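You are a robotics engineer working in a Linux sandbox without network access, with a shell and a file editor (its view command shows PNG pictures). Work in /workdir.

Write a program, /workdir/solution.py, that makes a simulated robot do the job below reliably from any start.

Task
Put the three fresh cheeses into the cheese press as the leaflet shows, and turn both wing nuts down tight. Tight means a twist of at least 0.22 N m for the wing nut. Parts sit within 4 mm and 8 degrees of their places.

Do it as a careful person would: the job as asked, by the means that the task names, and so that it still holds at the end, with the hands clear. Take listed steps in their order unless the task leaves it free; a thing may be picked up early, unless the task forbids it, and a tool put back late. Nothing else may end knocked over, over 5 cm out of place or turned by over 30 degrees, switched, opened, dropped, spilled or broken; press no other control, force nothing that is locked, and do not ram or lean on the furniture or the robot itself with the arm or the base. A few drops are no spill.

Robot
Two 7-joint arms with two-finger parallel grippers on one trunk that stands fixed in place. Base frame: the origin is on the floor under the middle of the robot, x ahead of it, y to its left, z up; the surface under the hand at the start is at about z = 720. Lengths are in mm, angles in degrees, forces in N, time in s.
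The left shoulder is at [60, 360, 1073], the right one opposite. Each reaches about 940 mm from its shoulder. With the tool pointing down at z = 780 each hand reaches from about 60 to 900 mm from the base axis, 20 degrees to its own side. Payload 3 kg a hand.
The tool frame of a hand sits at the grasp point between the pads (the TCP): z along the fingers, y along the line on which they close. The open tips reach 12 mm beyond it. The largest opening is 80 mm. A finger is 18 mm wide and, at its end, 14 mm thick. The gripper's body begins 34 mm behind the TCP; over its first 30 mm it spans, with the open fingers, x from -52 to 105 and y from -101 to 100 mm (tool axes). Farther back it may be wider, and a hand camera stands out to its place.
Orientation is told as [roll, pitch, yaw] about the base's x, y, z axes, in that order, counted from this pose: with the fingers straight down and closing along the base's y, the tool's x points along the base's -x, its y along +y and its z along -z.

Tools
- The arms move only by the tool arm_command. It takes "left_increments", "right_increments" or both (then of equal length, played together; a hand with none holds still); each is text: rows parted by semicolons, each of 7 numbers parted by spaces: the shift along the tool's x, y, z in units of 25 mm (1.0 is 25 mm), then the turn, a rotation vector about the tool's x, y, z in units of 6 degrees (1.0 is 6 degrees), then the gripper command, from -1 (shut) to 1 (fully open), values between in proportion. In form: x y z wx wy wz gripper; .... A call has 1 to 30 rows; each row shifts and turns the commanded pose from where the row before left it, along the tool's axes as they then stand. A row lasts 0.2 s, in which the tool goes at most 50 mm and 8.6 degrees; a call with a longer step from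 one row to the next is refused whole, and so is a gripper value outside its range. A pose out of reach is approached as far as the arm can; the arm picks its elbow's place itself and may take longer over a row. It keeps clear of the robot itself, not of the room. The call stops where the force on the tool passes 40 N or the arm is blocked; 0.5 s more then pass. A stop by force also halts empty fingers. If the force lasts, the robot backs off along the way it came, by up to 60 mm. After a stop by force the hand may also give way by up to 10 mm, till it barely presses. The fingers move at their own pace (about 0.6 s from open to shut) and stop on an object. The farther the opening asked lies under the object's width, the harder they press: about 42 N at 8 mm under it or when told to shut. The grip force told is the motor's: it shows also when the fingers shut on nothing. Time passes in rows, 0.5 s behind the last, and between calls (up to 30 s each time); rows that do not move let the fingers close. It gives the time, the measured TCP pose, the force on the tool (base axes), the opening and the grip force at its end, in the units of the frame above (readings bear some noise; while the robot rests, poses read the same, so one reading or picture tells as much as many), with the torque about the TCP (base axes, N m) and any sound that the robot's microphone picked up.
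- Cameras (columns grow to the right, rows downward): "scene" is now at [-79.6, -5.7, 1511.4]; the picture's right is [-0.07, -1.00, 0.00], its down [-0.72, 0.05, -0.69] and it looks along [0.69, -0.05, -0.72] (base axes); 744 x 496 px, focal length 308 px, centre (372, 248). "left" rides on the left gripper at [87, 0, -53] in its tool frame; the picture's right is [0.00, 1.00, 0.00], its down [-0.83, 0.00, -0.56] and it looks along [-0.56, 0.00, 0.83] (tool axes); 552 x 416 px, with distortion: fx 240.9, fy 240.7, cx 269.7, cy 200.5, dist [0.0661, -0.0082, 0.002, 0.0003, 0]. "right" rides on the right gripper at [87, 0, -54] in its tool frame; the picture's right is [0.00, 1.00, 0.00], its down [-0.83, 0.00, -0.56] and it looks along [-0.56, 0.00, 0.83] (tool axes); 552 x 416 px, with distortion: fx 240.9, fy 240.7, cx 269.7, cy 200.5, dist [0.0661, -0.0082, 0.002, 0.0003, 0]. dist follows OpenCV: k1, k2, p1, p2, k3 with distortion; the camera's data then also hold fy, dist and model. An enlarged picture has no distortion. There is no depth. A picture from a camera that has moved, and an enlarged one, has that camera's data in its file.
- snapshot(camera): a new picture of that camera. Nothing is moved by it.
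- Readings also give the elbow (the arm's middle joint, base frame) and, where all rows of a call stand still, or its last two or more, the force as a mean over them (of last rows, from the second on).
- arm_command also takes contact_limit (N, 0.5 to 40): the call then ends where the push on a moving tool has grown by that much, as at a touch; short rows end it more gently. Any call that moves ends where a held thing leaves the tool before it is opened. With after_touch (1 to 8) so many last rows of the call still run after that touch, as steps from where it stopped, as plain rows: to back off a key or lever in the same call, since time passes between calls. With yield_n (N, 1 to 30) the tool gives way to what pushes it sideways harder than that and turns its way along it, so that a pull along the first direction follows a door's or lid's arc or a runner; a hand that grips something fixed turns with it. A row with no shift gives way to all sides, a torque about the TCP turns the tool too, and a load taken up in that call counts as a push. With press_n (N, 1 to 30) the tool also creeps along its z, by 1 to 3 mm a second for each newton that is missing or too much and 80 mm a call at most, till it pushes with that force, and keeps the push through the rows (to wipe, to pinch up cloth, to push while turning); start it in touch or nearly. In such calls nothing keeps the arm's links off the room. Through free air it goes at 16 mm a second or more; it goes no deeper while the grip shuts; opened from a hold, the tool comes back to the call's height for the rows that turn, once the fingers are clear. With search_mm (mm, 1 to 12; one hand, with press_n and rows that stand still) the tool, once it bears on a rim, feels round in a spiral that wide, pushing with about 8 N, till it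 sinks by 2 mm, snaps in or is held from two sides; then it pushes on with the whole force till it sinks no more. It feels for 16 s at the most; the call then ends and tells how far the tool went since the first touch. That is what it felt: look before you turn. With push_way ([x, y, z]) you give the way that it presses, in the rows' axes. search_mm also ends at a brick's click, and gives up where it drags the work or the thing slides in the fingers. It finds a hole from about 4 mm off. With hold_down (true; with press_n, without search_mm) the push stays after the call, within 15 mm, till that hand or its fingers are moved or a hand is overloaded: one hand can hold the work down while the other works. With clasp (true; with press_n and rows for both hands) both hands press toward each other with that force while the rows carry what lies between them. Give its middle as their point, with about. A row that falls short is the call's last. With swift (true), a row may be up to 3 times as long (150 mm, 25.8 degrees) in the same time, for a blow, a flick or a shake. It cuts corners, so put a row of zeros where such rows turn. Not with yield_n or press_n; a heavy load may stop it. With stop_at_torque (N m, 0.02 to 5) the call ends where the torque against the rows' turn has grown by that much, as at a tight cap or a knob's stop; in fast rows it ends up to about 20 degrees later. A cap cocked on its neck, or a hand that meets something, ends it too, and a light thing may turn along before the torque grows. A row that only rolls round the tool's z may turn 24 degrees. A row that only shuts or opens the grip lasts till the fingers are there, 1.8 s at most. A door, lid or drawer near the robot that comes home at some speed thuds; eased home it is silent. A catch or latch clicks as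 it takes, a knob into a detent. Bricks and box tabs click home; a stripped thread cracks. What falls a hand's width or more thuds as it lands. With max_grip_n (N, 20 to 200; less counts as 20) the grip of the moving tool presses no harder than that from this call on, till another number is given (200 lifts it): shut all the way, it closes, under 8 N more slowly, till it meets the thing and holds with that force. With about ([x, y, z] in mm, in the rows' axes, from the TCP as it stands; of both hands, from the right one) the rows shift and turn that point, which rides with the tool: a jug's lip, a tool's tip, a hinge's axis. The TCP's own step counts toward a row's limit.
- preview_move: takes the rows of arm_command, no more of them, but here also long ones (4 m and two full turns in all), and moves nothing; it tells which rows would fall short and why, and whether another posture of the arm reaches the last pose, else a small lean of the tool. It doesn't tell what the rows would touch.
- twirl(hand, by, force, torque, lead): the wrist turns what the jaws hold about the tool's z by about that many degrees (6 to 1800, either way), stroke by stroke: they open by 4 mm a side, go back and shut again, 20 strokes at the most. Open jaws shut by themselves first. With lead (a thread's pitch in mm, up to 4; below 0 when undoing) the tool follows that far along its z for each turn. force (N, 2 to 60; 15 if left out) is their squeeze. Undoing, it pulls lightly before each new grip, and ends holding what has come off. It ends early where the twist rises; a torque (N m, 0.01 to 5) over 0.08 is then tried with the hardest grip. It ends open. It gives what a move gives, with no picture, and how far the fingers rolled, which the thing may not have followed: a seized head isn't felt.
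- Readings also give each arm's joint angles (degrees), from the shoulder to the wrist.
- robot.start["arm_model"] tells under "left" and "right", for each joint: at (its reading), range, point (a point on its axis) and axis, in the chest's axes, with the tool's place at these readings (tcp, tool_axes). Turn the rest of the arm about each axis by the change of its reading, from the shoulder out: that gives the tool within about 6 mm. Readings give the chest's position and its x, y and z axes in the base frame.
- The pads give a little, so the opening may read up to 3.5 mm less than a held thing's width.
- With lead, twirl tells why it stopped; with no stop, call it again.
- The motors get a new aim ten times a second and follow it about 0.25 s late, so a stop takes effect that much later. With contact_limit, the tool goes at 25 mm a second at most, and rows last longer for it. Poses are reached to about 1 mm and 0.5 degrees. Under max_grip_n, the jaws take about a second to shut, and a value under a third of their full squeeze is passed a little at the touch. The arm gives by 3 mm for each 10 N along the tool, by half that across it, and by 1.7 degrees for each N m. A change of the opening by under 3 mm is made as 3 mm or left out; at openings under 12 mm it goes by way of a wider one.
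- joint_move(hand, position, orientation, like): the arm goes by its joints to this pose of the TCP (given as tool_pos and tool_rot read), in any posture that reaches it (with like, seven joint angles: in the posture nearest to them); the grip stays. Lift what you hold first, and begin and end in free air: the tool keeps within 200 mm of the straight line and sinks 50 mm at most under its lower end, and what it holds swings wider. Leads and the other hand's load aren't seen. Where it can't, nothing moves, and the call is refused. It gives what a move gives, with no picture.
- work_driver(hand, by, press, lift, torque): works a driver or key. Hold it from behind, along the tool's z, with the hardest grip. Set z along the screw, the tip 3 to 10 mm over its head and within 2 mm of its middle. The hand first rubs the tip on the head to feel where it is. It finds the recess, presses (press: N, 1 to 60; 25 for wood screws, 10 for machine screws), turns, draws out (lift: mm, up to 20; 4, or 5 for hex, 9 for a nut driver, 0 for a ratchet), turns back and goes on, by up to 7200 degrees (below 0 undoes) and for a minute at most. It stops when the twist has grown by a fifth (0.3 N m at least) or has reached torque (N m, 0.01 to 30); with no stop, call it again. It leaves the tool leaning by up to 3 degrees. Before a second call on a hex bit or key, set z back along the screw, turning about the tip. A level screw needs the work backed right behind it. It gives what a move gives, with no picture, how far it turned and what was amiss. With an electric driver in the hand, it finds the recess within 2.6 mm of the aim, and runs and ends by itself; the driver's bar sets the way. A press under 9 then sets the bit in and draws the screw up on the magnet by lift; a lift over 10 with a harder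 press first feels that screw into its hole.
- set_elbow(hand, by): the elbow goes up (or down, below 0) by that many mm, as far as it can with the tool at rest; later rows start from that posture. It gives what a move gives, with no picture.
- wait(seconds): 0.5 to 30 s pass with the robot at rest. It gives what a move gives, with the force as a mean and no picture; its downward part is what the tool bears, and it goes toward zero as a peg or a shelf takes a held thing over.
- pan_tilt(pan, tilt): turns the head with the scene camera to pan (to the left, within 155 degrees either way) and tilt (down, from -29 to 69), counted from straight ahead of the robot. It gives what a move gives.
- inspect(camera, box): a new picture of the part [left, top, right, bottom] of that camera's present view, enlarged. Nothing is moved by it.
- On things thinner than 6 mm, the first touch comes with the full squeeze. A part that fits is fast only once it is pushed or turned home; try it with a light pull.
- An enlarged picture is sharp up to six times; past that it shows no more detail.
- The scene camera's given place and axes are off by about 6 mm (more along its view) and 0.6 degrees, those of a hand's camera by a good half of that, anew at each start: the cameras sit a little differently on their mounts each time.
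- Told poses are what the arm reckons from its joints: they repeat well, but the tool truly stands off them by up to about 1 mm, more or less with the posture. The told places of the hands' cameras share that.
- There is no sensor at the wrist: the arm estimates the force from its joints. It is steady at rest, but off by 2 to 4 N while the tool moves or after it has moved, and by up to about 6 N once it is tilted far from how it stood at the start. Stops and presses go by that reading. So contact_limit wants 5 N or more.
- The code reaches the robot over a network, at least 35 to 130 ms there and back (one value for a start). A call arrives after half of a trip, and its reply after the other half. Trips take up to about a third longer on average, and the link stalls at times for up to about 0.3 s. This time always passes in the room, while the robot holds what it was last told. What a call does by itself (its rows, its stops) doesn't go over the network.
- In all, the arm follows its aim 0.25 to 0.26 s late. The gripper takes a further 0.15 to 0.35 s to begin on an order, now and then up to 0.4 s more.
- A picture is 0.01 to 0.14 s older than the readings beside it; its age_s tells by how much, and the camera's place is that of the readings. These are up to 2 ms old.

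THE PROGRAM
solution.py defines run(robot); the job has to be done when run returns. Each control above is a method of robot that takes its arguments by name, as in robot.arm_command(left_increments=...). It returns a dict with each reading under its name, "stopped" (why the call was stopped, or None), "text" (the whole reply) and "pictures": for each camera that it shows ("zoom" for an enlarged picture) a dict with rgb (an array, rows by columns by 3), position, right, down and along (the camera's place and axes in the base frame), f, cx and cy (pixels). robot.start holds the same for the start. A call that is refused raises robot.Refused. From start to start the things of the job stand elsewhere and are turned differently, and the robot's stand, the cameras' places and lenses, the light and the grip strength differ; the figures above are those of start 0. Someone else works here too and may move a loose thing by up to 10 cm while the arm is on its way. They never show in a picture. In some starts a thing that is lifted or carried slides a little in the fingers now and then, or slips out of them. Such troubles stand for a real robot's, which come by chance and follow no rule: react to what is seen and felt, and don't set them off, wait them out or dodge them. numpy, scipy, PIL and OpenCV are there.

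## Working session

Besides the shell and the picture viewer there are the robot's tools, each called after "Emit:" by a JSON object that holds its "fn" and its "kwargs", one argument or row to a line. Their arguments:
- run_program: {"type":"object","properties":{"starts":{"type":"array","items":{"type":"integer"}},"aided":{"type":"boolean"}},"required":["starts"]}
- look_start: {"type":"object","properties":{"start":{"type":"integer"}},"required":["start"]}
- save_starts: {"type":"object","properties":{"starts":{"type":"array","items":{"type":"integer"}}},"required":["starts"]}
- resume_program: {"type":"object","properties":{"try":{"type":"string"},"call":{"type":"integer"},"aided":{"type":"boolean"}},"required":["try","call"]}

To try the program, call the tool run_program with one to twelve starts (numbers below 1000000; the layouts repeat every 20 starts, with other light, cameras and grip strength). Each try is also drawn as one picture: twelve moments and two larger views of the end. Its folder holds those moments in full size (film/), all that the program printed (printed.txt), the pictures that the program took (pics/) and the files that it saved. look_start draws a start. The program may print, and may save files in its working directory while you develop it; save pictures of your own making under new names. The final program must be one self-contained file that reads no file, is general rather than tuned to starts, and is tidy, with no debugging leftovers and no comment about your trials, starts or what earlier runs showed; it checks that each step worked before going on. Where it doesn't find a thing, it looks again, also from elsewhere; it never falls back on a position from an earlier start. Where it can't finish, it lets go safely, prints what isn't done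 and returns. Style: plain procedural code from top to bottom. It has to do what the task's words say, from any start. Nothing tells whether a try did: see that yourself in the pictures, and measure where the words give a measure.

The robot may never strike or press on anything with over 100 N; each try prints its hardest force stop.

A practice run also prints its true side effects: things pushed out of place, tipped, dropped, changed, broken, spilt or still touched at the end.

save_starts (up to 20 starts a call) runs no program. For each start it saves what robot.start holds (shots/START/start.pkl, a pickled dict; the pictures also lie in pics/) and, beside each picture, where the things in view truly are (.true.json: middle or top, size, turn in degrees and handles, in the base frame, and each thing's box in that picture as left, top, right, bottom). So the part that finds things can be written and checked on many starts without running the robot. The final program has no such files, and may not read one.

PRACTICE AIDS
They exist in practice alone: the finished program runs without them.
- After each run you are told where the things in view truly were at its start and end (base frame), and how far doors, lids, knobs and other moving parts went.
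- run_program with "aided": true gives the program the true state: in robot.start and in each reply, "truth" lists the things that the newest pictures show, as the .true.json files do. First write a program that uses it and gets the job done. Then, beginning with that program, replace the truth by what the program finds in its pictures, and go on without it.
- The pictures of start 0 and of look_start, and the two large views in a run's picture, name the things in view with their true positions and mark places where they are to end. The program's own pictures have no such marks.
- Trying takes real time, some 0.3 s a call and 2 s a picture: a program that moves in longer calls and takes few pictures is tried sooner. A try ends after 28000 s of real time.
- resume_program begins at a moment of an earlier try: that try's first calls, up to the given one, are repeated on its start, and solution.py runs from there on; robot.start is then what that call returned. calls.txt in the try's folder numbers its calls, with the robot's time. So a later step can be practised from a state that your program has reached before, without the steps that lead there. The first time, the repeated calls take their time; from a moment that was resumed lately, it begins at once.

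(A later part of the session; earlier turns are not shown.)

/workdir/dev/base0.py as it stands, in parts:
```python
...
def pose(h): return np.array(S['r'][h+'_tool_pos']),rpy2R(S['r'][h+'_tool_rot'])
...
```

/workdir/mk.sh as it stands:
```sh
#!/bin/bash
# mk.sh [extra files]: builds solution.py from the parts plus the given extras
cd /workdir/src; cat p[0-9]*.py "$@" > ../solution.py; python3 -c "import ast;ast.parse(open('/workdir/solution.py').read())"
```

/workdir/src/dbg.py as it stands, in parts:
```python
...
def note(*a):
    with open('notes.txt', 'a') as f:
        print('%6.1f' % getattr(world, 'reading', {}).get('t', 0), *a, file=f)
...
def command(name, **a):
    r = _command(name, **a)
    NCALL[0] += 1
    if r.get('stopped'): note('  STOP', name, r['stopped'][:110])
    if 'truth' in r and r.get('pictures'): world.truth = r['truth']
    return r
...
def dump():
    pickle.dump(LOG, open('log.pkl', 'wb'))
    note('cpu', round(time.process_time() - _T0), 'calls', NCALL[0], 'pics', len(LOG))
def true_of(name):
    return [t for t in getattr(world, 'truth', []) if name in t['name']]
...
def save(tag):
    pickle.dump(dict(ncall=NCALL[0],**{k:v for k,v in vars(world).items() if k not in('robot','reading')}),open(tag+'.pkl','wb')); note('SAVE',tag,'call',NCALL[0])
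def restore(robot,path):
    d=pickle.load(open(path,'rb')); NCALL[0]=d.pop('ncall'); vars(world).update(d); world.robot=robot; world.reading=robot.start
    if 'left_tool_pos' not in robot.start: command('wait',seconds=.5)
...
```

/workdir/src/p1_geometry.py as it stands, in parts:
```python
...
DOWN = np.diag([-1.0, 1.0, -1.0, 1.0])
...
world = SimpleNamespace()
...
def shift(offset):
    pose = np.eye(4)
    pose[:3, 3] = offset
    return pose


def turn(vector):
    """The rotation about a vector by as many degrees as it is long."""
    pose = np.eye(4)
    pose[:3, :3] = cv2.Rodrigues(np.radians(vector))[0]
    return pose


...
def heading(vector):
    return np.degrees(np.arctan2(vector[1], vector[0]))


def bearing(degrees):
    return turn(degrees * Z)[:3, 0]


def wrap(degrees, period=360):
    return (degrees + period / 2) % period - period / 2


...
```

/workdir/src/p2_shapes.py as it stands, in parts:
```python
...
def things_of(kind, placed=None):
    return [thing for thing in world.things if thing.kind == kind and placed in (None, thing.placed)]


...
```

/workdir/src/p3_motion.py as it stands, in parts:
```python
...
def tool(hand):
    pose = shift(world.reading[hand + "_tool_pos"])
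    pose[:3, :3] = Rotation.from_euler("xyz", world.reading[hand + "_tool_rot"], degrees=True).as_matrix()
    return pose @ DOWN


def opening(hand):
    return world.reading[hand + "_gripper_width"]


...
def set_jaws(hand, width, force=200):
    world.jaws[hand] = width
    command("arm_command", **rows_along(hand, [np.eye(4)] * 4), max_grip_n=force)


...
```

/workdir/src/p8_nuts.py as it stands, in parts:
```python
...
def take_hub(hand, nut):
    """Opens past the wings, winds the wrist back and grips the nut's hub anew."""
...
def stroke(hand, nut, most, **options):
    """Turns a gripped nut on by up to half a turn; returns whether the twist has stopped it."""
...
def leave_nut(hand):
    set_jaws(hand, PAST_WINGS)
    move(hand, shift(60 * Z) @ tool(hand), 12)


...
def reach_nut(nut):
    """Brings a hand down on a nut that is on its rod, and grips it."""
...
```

```bash
cd /workdir/dev; cat ../runs/025_start0/notes.txt | cut -c8-250
```

```text
seen 0.77 [ 0.3  0.4 -0.2] [-0.   0.  -0.3]
{'name': 'wing nut', 'centre': [794.0, 84.0, 871.0], 'size': [42.0, 18.0, 22.0], 'yaw': 136.0, 'tilt': 0, 'foot_top_z': [860.0, 882.0]}
left 15 Mz 0.06 0.03 w 17.1 34.4 lag -1.6 871.0 beam -91.0 851.0 [-0.8, 0.5, 1.7]
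left 30 Mz 0.11 0.1 w 17.1 33.9 lag -1.6 871.0 beam -91.0 851.0 [-0.9, 3.7, 1.7]
left 45 Mz 0.06 0.04 w 17.1 33.9 lag -0.7 871.0 beam -91.0 851.0 [-1.1, 3.5, 2.3]
left 60 Mz -0.14 -0.13 w 17.1 34.2 lag -0.6 871.0 beam -91.0 851.0 [-1.4, 3.7, 1.9]
left 75 Mz 0.0 0.02 w 17.1 34.3 lag -0.9 871.0 beam -90.0 851.0 [2.3, 2.1, 1.6]
left 90 Mz -0.03 -0.03 w 17.1 34.5 lag -0.8 871.0 beam -90.0 851.0 [0.9, -0.1, 1.2]
left 105 Mz -0.03 -0.03 w 17.1 34.1 lag -0.8 871.0 beam -90.0 851.0 [2.7, 0.0, 1.1]
left 120 Mz -0.06 -0.04 w 17.1 34.2 lag -1.0 871.0 beam -90.0 851.0 [3.4, 0.4, 0.3]
left 135 Mz 0.09 0.12 w 17.1 34.7 lag -0.6 871.0 beam -90.0 851.0 [3.5, -1.0, 0.4]
left 150 Mz -0.04 -0.05 w 17.1 34.4 lag 3.1 871.0 beam -90.0 851.0 [-1.6, -0.2, 0.2]
left 165 Mz -0.19 -0.13 w 16.2 30.7 lag 17.7 871.0 beam -90.0 851.0 [-1.0, -2.1, 0.3]
left 180 Mz 0.27 0.15 w 16.3 31.0 lag 27.2 871.0 beam -90.0 851.0 [-1.2, -2.6, 1.1]
   open -0.07
SAVE t0 call 798
seen 0.73 [ 0.4 -0.4 -0.1] [ 0.  -0.   1.4]
{'name': 'wing nut', 'centre': [791.0, -172.0, 871.0], 'size': [42.0, 18.0, 22.0], 'yaw': -98.0, 'tilt': 0, 'foot_top_z': [860.0, 882.0]}
right 15 Mz 0.09 0.06 w 17.1 35.5 lag -0.1 871.0 beam -90.0 851.0 [-2.4, 1.5, 0.4]
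right 30 Mz 0.12 0.09 w 17.1 35.8 lag 0.9 871.0 beam -90.0 851.0 [-2.7, 2.2, 0.7]
right 45 Mz 0.07 0.02 w 17.1 36.2 lag 0.9 871.0 beam -90.0 851.0 [-2.8, 0.8, -0.5]
right 60 Mz -0.05 -0.06 w 17.1 35.8 lag 0.1 871.0 beam -90.0 851.0 [-1.4, 1.0, -0.3]
right 75 Mz -0.02 -0.06 w 17.1 35.8 lag 1.0 871.0 beam -90.0 851.0 [-1.9, 2.0, 0.1]
right 90 Mz -0.03 -0.03 w 17.1 36.0 lag 0.9 871.0 beam -90.0 851.0 [-1.0, 1.5, -1.7]
right 105 Mz 0.02 -0.01 w 17.1 35.7 lag 2.0 871.0 beam -90.0 851.0 [-3.2, 0.9, -2.7]
right 120 Mz 0.14 0.13 w 17.1 35.6 lag 2.9 871.0 beam -91.0 851.0 [-1.4, 1.7, -1.0]
right 135 Mz -0.27 -0.25 w 16.4 33.3 lag 16.0 871.0 beam -91.0 851.0 [-1.6, 0.5, -0.3]
right 150 Mz 0.09 0.05 w 16.1 31.3 lag 22.9 871.0 beam -91.0 851.0 [-2.7, -0.8, 0.0]
right 165 Mz 0.07 0.07 w 16.1 31.7 lag 22.8 871.0 beam -91.0 851.0 [-4.0, 0.8, -1.9]
right 180 Mz 0.05 -0.03 w 16.1 32.0 lag 23.1 871.0 beam -91.0 851.0 [-2.5, 1.9, -1.4]
right 195 Mz 0.48 0.41 w 16.4 33.6 lag 30.0 871.0 beam -91.0 851.0 [-0.8, 4.4, -0.8]
   open 0.17
SAVE t1 call 855
cpu 1 calls 855 pics 2
```

```bash
cd /workdir; cat > src/e_c.py <<'EOF'
HUB = turn(-22.5*Z) @ shift(15 * Z) @ DOWN
def tr(name,near):
    return min(true_of(name),key=lambda t:norm(np.array(t['centre'][:2])-near[:2]))
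def run(robot):
    restore(robot,'/workdir/runs/024_start0/k2.pkl')
    try:
        for k,nut in enumerate(things_of('nut')*2):
            hand=reach_nut(nut)
            for j,lim in enumerate((0.5,0.5,0.6,0.7) if k>=2 else (0.5,0.5,0.5)):
                if j: take_hub(hand,nut)
                m0=command('wait',seconds=1)[hand+'_moment'][2]
                for i in range(3):
                    s=stroke(hand,nut,60,step=2,stop_at_torque=lim)
                    if s: break
                m1=world.reading[hand+'_moment'][2]; txt=world.reading['text']
                m2=command('wait',seconds=1)[hand+'_moment'][2]; w=opening(hand); F=world.reading[hand+'_wrist_force']; command('snapshot',camera=hand)
                t=tr('nut',nut.pose[:3,3]); b=tr('beam',nut.pose[:3,3])
                lag=wrap(t['yaw']-heading(tool(hand)[:3,0]),180)
                set_jaws(hand,52); m3=command('wait',seconds=1)[hand+'_moment'][2]
                note(hand,lim,s,'Mz',m0,m1,m2,m3,'drop %.2f'%(m2-m3),'w',w,'lag %.1f'%lag,'yaw',t['yaw'],'beam',b['yaw'],b['centre'],F,[l[:60] for l in txt.split('\n') if 'sound' in l.lower() or 'heard' in l.lower()])
                nut.pose=nut.pose@turn(wrap(t['yaw']-heading(nut.pose[:3,0]),180)*Z)
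            leave_nut(hand); save('t%d'%k)
    except Trouble as e: print(e); note('TROUBLE',e)
    finally:
        dump()
EOF
./mk.sh dbg.py e_c.py
```

```text
(no output)
```

Emit:
{"fn": "resume_program", "kwargs": {
  "try": "024_start0",
  "call": 750,
  "aided": true
}}

```text
start 0: the program ran to its end; ended at 1493 s after 164 calls; force stops 0; side effects: none; picture: runs/026_start0/film.png
truly, at the start (base frame, mm): press bed middle [801.0, -42.0, 802.0], turned 88.0 degrees; cheese mould middle [678.0, 165.0, 761.0], turned -90.0 degrees; fresh cheese middle [718.0, -280.0, 752.0], turned -79.0 degrees; wooden follower middle [753.0, 192.0, 751.0], turned -100.0 degrees; cheese mould middle [678.0, 255.0, 761.0], turned -90.0 degrees; fresh cheese middle [817.0, -484.0, 746.0], turned 15.0 degrees; wooden follower middle [831.0, 253.0, 751.0], turned -169.0 degrees; cheese mould middle [612.0, 408.0, 756.0], turned 75.0 degrees; fresh cheese middle [791.0, -363.0, 750.0], turned -157.0 degrees; wooden follower middle [757.0, 399.0, 747.0], turned 70.0 degrees; press beam middle [663.0, -45.0, 751.0], turned -90.0 degrees; wing nut middle [615.0, -334.0, 729.0], turned -179.0 degrees; wing nut middle [674.0, -477.0, 731.0], turned -177.0 degrees; draining board middle [735.0, -45.0, 731.0], turned -90.0 degrees; cheese press leaflet middle [991.0, -237.0, 853.0], turned -86.0 degrees
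truly, at the end (base frame, mm): press bed middle [792.0, -46.0, 802.0], turned 89.0 degrees; cheese mould middle [792.0, -125.0, 787.0], turned 162.0 degrees; wooden follower middle [792.0, 32.0, 821.0], turned -146.0 degrees; cheese mould middle [793.0, -46.0, 787.0], turned -77.0 degrees; wooden follower middle [793.0, -46.0, 821.0], turned 159.0 degrees; cheese mould middle [792.0, 33.0, 787.0], turned -22.0 degrees; wooden follower middle [793.0, -125.0, 821.0], turned -52.0 degrees; press beam middle [791.0, -46.0, 851.0], turned -91.0 degrees; wing nut middle [790.0, -174.0, 871.0], turned 112.0 degrees; wing nut middle [794.0, 82.0, 871.0], turned -17.0 degrees; cheese press leaflet middle [991.0, -237.0, 853.0], turned -86.0 degrees; draining board middle [735.0, -45.0, 731.0], turned -90.0 degrees
```

```bash
cd /workdir/dev; cat ../runs/026_start0/notes.txt | grep -v STOP| cut -c8-250
```

```text
seen 0.72 [ 0.3 -1.3  0.3] [-0.   0.  -1.3]
left 0.5 False Mz 0.02 0.04 0.06 0.0 drop 0.06 w 16.1 lag 24.6 yaw -5.0 beam -90.0 [793.0, -44.0, 851.0] [-1.8, 4.6, 0.6] []
left 0.5 True Mz 0.05 0.11 0.16 -0.01 drop 0.17 w 16.9 lag 34.7 yaw -14.0 beam -90.0 [793.0, -45.0, 851.0] [2.8, 1.7, 1.6] []
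left 0.5 True Mz 0.04 0.11 0.15 0.04 drop 0.11 w 16.8 lag 34.5 yaw -16.0 beam -90.0 [792.0, -45.0, 851.0] [-0.2, 2.1, 0.7] []
SAVE t0 call 787
seen 0.80 [ 0.2 -1.5  0.1] [0.  0.  1.7]
right 0.5 False Mz 0.08 -0.01 -0.07 -0.12 drop 0.05 w 16.1 lag 24.8 yaw 120.0 beam -91.0 [792.0, -45.0, 851.0] [-1.7, 5.4, -0.2] []
right 0.5 True Mz 0.05 0.23 0.25 0.16 drop 0.09 w 16.8 lag 34.6 yaw 112.0 beam -91.0 [792.0, -45.0, 851.0] [-2.8, 1.5, -1.7] []
right 0.5 True Mz -0.19 0.05 0.07 -0.09 drop 0.16 w 16.9 lag 35.0 yaw 112.0 beam -91.0 [792.0, -45.0, 851.0] [-1.1, 0.7, -1.8] []
SAVE t1 call 824
seen 0.77 [ 0.1 -0.8 -0.2] [ 0.   0.  -0.2]
left 0.5 True Mz 0.0 0.13 0.21 0.08 drop 0.13 w 16.9 lag 35.1 yaw -16.0 beam -91.0 [792.0, -45.0, 851.0] [-0.6, -0.9, 1.8] []
left 0.5 True Mz 0.03 0.14 0.17 0.01 drop 0.16 w 16.8 lag 34.3 yaw -17.0 beam -91.0 [792.0, -46.0, 851.0] [-1.0, -0.3, 1.6] []
left 0.6 True Mz 0.02 0.05 0.11 -0.1 drop 0.21 w 16.8 lag 34.7 yaw -17.0 beam -91.0 [791.0, -46.0, 851.0] [-1.1, 0.2, 1.9] []
left 0.7 True Mz 0.0 0.22 0.24 -0.02 drop 0.26 w 17.1 lag 36.1 yaw -17.0 beam -91.0 [791.0, -46.0, 851.0] [-0.8, -0.8, 2.2] []
SAVE t2 call 869
seen 0.72 [-0.  -1.2 -0.3] [ 0.  -0.  -0.3]
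right 0.5 True Mz 0.01 -0.05 0.06 -0.19 drop 0.25 w 16.9 lag 35.3 yaw 112.0 beam -91.0 [791.0, -46.0, 851.0] [-3.4, 2.8, -1.2] []
right 0.5 True Mz 0.09 0.25 0.33 -0.03 drop 0.36 w 17.1 lag 35.8 yaw 112.0 beam -91.0 [791.0, -46.0, 851.0] [-2.4, 2.1, -2.0] []
right 0.6 True Mz 0.03 0.13 0.15 0.09 drop 0.06 w 16.8 lag 34.6 yaw 112.0 beam -91.0 [791.0, -46.0, 851.0] [0.0, 0.8, -2.2] []
right 0.7 True Mz 0.04 0.25 0.22 -0.07 drop 0.29 w 17.1 lag 35.9 yaw 112.0 beam -91.0 [791.0, -46.0, 851.0] [-1.7, 1.5, -0.3] []
SAVE t3 call 914
cpu 1 calls 914 pics 4
```

```bash
cd /workdir; cat > src/e_c.py <<'EOF'
HUB = turn(-22.5*Z) @ shift(15 * Z) @ DOWN
def tr(name,near):
    return min(true_of(name),key=lambda t:norm(np.array(t['centre'][:2])-near[:2]))
def run(robot):
    restore(robot,'/workdir/runs/024_start0/k2.pkl')
    try:
        for k,nut in enumerate(things_of('nut')):
            hand=reach_nut(nut); stroke(hand,nut,100-30*k,step=6); take_hub(hand,nut); stroke(hand,nut,20+15*k,step=6)
            b0=None
            for i in range(34):
                stroke(hand,nut,3,step=3); m1=world.reading[hand+'_moment'][2]; command('snapshot',camera=hand)
                t=tr('nut',nut.pose[:3,3]); b=tr('beam',nut.pose[:3,3]); b0=b0 or b['yaw']
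                lag=wrap(t['yaw']-heading(tool(hand)[:3,0]),180)
                note(hand[0],'Mz',m1,'w',opening(hand),world.reading[hand+'_finger_force'],'lag %.1f'%lag,'yaw',t['yaw'],'beam',b['yaw'],b['centre'])
                if abs(b['yaw']-b0)>2: break
            set_jaws(hand,52); note('open',command('wait',seconds=1)[hand+'_moment'][2])
            leave_nut(hand); save('t%d'%k)
            if k==0:
                o=things_of('nut')[1]; o.pose=shift((*(np.array(tr('nut',o.pose[:3,3])['centre'])-o.pose[:3,3])[:2],0))@o.pose if 0 else o.pose
                break
    except Trouble as e: print(e); note('TROUBLE',e)
    finally:
        dump()
EOF
./mk.sh dbg.py e_c.py
```

```text
(no output)
```

Emit:
{"fn": "resume_program", "kwargs": {
  "try": "024_start0",
  "call": 750,
  "aided": true
}}

```text
start 0: the program ran to its end; ended at 1256 s after 85 calls; force stops 0; side effects: none; picture: runs/027_start0/film.png
truly, at the start (base frame, mm): press bed middle [801.0, -42.0, 802.0], turned 88.0 degrees; cheese mould middle [678.0, 165.0, 761.0], turned -90.0 degrees; fresh cheese middle [718.0, -280.0, 752.0], turned -79.0 degrees; wooden follower middle [753.0, 192.0, 751.0], turned -100.0 degrees; cheese mould middle [678.0, 255.0, 761.0], turned -90.0 degrees; fresh cheese middle [817.0, -484.0, 746.0], turned 15.0 degrees; wooden follower middle [831.0, 253.0, 751.0], turned -169.0 degrees; cheese mould middle [612.0, 408.0, 756.0], turned 75.0 degrees; fresh cheese middle [791.0, -363.0, 750.0], turned -157.0 degrees; wooden follower middle [757.0, 399.0, 747.0], turned 70.0 degrees; press beam middle [663.0, -45.0, 751.0], turned -90.0 degrees; wing nut middle [615.0, -334.0, 729.0], turned -179.0 degrees; wing nut middle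 [674.0, -477.0, 731.0], turned -177.0 degrees; draining board middle [735.0, -45.0, 731.0], turned -90.0 degrees; cheese press leaflet middle [991.0, -237.0, 853.0], turned -86.0 degrees
truly, at the end (base frame, mm): press bed middle [792.0, -44.0, 802.0], turned 89.0 degrees; cheese mould middle [792.0, -123.0, 787.0], turned 161.0 degrees; wooden follower middle [792.0, 33.0, 821.0], turned -146.0 degrees; cheese mould middle [793.0, -45.0, 787.0], turned -77.0 degrees; wooden follower middle [793.0, -45.0, 821.0], turned 159.0 degrees; cheese mould middle [792.0, 34.0, 787.0], turned -22.0 degrees; wooden follower middle [793.0, -123.0, 821.0], turned -52.0 degrees; press beam middle [793.0, -44.0, 851.0], turned -90.0 degrees; wing nut middle [791.0, -172.0, 872.0], turned -82.0 degrees; wing nut middle [794.0, 84.0, 871.0], turned -57.0 degrees; draining board middle [735.0, -45.0, 731.0], turned -90.0 degrees; wrapped cheese middle [595.0, -720.0, 740.0], turned -94.0 degrees; cheese press leaflet middle [991.0, -237.0, 853.0], turned -86.0 degrees; pasta box middle [690.0, -740.0, 750.0], turned -87.0 degrees
```

```bash
cd /workdir/dev; cat ../runs/027_start0/notes.txt | grep -v STOP| cut -c8-250
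```

```text
seen 0.72 [ 0.3 -1.3  0.3] [-0.   0.  -1.3]
l Mz 0.07 w 16.1 32.1 lag 22.7 yaw 29.0 beam -91.0 [794.0, -43.0, 851.0]
l Mz 0.05 w 16.1 31.3 lag 22.7 yaw 26.0 beam -91.0 [794.0, -43.0, 851.0]
l Mz 0.03 w 16.1 31.6 lag 22.6 yaw 23.0 beam -91.0 [794.0, -44.0, 851.0]
l Mz 0.05 w 16.1 32.5 lag 22.5 yaw 20.0 beam -91.0 [794.0, -44.0, 851.0]
l Mz 0.06 w 16.1 32.1 lag 22.4 yaw 17.0 beam -91.0 [794.0, -44.0, 851.0]
l Mz -0.02 w 16.1 32.4 lag 22.7 yaw 14.0 beam -91.0 [794.0, -44.0, 851.0]
l Mz 0.02 w 16.1 32.4 lag 23.6 yaw 12.0 beam -91.0 [794.0, -44.0, 851.0]
l Mz 0.12 w 16.1 32.2 lag 23.7 yaw 9.0 beam -91.0 [794.0, -44.0, 851.0]
l Mz 0.03 w 16.1 32.0 lag 23.4 yaw 6.0 beam -91.0 [794.0, -44.0, 851.0]
l Mz 0.11 w 16.1 32.0 lag 24.6 yaw 4.0 beam -91.0 [794.0, -44.0, 851.0]
l Mz 0.09 w 16.1 32.0 lag 24.5 yaw 1.0 beam -91.0 [794.0, -44.0, 851.0]
l Mz 0.07 w 16.2 32.2 lag 25.5 yaw -1.0 beam -91.0 [794.0, -44.0, 851.0]
l Mz 0.21 w 16.2 32.9 lag 26.3 yaw -3.0 beam -91.0 [794.0, -44.0, 851.0]
l Mz 0.06 w 16.3 32.8 lag 27.5 yaw -5.0 beam -91.0 [794.0, -44.0, 851.0]
l Mz 0.2 w 16.2 32.8 lag 26.6 yaw -9.0 beam -91.0 [794.0, -44.0, 851.0]
l Mz 0.22 w 16.3 33.4 lag 27.5 yaw -11.0 beam -91.0 [794.0, -44.0, 851.0]
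l Mz 0.25 w 16.5 33.9 lag 30.5 yaw -11.0 beam -91.0 [794.0, -44.0, 851.0]
l Mz 0.36 w 16.7 34.1 lag 32.9 yaw -11.0 beam -91.0 [794.0, -44.0, 851.0]
l Mz 0.37 w 17.1 36.2 lag 35.1 yaw -12.0 beam -91.0 [793.0, -44.0, 851.0]
l Mz 0.42 w 17.1 35.9 lag 35.8 yaw -14.0 beam -91.0 [793.0, -44.0, 851.0]
l Mz 0.5 w 17.1 36.6 lag 35.7 yaw -17.0 beam -91.0 [793.0, -44.0, 851.0]
l Mz 0.42 w 17.1 35.8 lag 36.0 yaw -20.0 beam -91.0 [793.0, -44.0, 851.0]
l Mz 0.55 w 17.1 36.1 lag 36.5 yaw -22.0 beam -91.0 [793.0, -44.0, 851.0]
l Mz 0.28 w 17.1 35.9 lag 35.1 yaw -27.0 beam -91.0 [793.0, -44.0, 851.0]
l Mz 0.13 w 16.9 35.9 lag 34.5 yaw -31.0 beam -90.0 [793.0, -44.0, 851.0]
l Mz 0.04 w 16.8 35.2 lag 34.3 yaw -34.0 beam -90.0 [793.0, -44.0, 851.0]
l Mz 0.16 w 16.9 35.2 lag 34.4 yaw -37.0 beam -90.0 [793.0, -44.0, 851.0]
l Mz 0.25 w 16.9 35.7 lag 35.2 yaw -39.0 beam -90.0 [793.0, -44.0, 851.0]
l Mz 0.2 w 16.9 35.8 lag 35.3 yaw -42.0 beam -90.0 [793.0, -44.0, 851.0]
l Mz 0.41 w 16.9 35.8 lag 35.5 yaw -45.0 beam -90.0 [793.0, -44.0, 851.0]
l Mz 0.22 w 16.9 35.7 lag 35.2 yaw -48.0 beam -90.0 [793.0, -44.0, 851.0]
l Mz 0.4 w 16.9 35.5 lag 35.2 yaw -51.0 beam -90.0 [793.0, -44.0, 851.0]
l Mz 0.29 w 16.9 35.7 lag 35.4 yaw -54.0 beam -90.0 [793.0, -44.0, 851.0]
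l Mz 0.42 w 16.9 35.7 lag 35.1 yaw -57.0 beam -90.0 [793.0, -44.0, 851.0]
open -0.04
SAVE t0 call 835
cpu 1 calls 835 pics 1
```

```bash
cd /workdir; cat > src/e_c.py <<'EOF'
HUB = turn(-22.5*Z) @ shift(15 * Z) @ DOWN
def tr(name,near):
    return min(true_of(name),key=lambda t:norm(np.array(t['centre'][:2])-near[:2]))
def run(robot):
    restore(robot,'/workdir/runs/026_start0/t1.pkl')
    try:
        for k,nut in enumerate(things_of('nut')*2):
            hand=reach_nut(nut); stroke(hand,nut,9,step=3)
            b0=None; o=[]
            for i in range(30):
                stroke(hand,nut,2,step=2); m1=world.reading[hand+'_moment'][2]; command('snapshot',camera=hand)
                t=tr('nut',nut.pose[:3,3]); b=tr('beam',nut.pose[:3,3]); b0=b0 or b
                lag=wrap(t['yaw']-heading(tool(hand)[:3,0]),180)
                note(hand[0],'Mz',m1,'w',opening(hand),world.reading[hand+'_finger_force'],'lag %.1f'%lag,'yaw',t['yaw'],'beam',b['yaw'],b['centre'])
                if abs(b['yaw']-b0['yaw'])>1 or norm(np.subtract(b['centre'],b0['centre']))>2.9 or m1>1.1: break
            set_jaws(hand,52); note('open',command('wait',seconds=1)[hand+'_moment'][2])
            leave_nut(hand); save('t%d'%k)
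            for o in things_of('nut'):
                c=np.array(b['centre'][:2])+(128 if o.pose[1,3]>b['centre'][1] else -128)*bearing(b['yaw']+180)[:2]; o.pose[:2,3]=c
            nut.pose=nut.pose@turn(wrap(t['yaw']-heading(nut.pose[:3,0]),180)*Z)
    except Trouble as e: print(e); note('TROUBLE',e)
    finally:
        dump()
EOF
./mk.sh dbg.py e_c.py
```

```text
(no output)
```

Emit:
{"fn": "resume_program", "kwargs": {
  "try": "026_start0",
  "call": 824,
  "aided": true
}}

```text
start 0: the program ran to its end; ended at 1418 s after 52 calls; force stops 0; side effects: none; picture: runs/028_start0/film.png
truly, at the start (base frame, mm): press bed middle [801.0, -42.0, 802.0], turned 88.0 degrees; cheese mould middle [678.0, 165.0, 761.0], turned -90.0 degrees; fresh cheese middle [718.0, -280.0, 752.0], turned -79.0 degrees; wooden follower middle [753.0, 192.0, 751.0], turned -100.0 degrees; cheese mould middle [678.0, 255.0, 761.0], turned -90.0 degrees; fresh cheese middle [817.0, -484.0, 746.0], turned 15.0 degrees; wooden follower middle [831.0, 253.0, 751.0], turned -169.0 degrees; cheese mould middle [612.0, 408.0, 756.0], turned 75.0 degrees; fresh cheese middle [791.0, -363.0, 750.0], turned -157.0 degrees; wooden follower middle [757.0, 399.0, 747.0], turned 70.0 degrees; press beam middle [663.0, -45.0, 751.0], turned -90.0 degrees; wing nut middle [615.0, -334.0, 729.0], turned -179.0 degrees; wing nut middle [674.0, -477.0, 731.0], turned -177.0 degrees; draining board middle [735.0, -45.0, 731.0], turned -90.0 degrees; cheese press leaflet middle [991.0, -237.0, 853.0], turned -86.0 degrees
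truly, at the end (base frame, mm): press bed middle [793.0, -47.0, 802.0], turned 84.0 degrees; cheese mould middle [786.0, -125.0, 787.0], turned 156.0 degrees; wooden follower middle [800.0, 31.0, 821.0], turned -151.0 degrees; cheese mould middle [794.0, -47.0, 787.0], turned -83.0 degrees; wooden follower middle [794.0, -47.0, 821.0], turned 154.0 degrees; cheese mould middle [801.0, 32.0, 787.0], turned -28.0 degrees; wooden follower middle [787.0, -125.0, 821.0], turned -57.0 degrees; press beam middle [793.0, -46.0, 851.0], turned -97.0 degrees; wing nut middle [779.0, -174.0, 871.0], turned 106.0 degrees; wing nut middle [808.0, 81.0, 871.0], turned -26.0 degrees; draining board middle [735.0, -46.0, 731.0], turned -90.0 degrees; wrapped cheese middle [595.0, -720.0, 740.0], turned -94.0 degrees; cheese press leaflet middle [991.0, -237.0, 853.0], turned -86.0 degrees; pasta box middle [690.0, -740.0, 750.0], turned -87.0 degrees
the left hand does not get to its place
```

```bash
cd /workdir/dev; cat ../runs/028_start0/notes.txt | grep -v STOP| cut -c8-250
```

```text
seen 0.73 [-0.2 -1.  -0.3] [ 0.   0.  -0.1]
l Mz 0.33 w 16.8 35.3 lag 33.1 yaw -16.0 beam -91.0 [791.0, -46.0, 851.0]
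l Mz 0.4 w 17.1 35.6 lag 34.9 yaw -16.0 beam -91.0 [791.0, -46.0, 851.0]
l Mz 0.46 w 17.1 36.7 lag 36.3 yaw -16.0 beam -91.0 [791.0, -46.0, 851.0]
l Mz 0.4 w 17.1 36.3 lag 35.8 yaw -19.0 beam -91.0 [791.0, -46.0, 851.0]
l Mz 0.8 w 17.1 36.6 lag 36.4 yaw -20.0 beam -91.0 [791.0, -46.0, 851.0]
l Mz 0.94 w 17.3 38.1 lag 37.7 yaw -20.0 beam -91.0 [791.0, -46.0, 851.0]
l Mz 0.85 w 17.4 37.4 lag 37.2 yaw -23.0 beam -93.0 [786.0, -47.0, 851.0]
open 0.04
SAVE t0 call 850
seen 0.71 [ 1.1 -0.1 -0.7] [ 0.  -0.  -2.4]
r Mz 0.38 w 16.7 34.3 lag 33.3 yaw 110.0 beam -93.0 [787.0, -47.0, 851.0]
r Mz 0.42 w 16.9 35.7 lag 35.2 yaw 110.0 beam -93.0 [787.0, -47.0, 851.0]
r Mz 0.74 w 17.1 36.1 lag 36.6 yaw 110.0 beam -93.0 [787.0, -47.0, 851.0]
r Mz 0.89 w 17.3 37.1 lag 36.8 yaw 109.0 beam -93.0 [787.0, -47.0, 851.0]
r Mz 0.6 w 17.4 37.6 lag 36.8 yaw 106.0 beam -97.0 [793.0, -46.0, 851.0]
open -0.12
SAVE t1 call 872
TROUBLE the left hand does not get to its place
cpu 1 calls 876 pics 2
```

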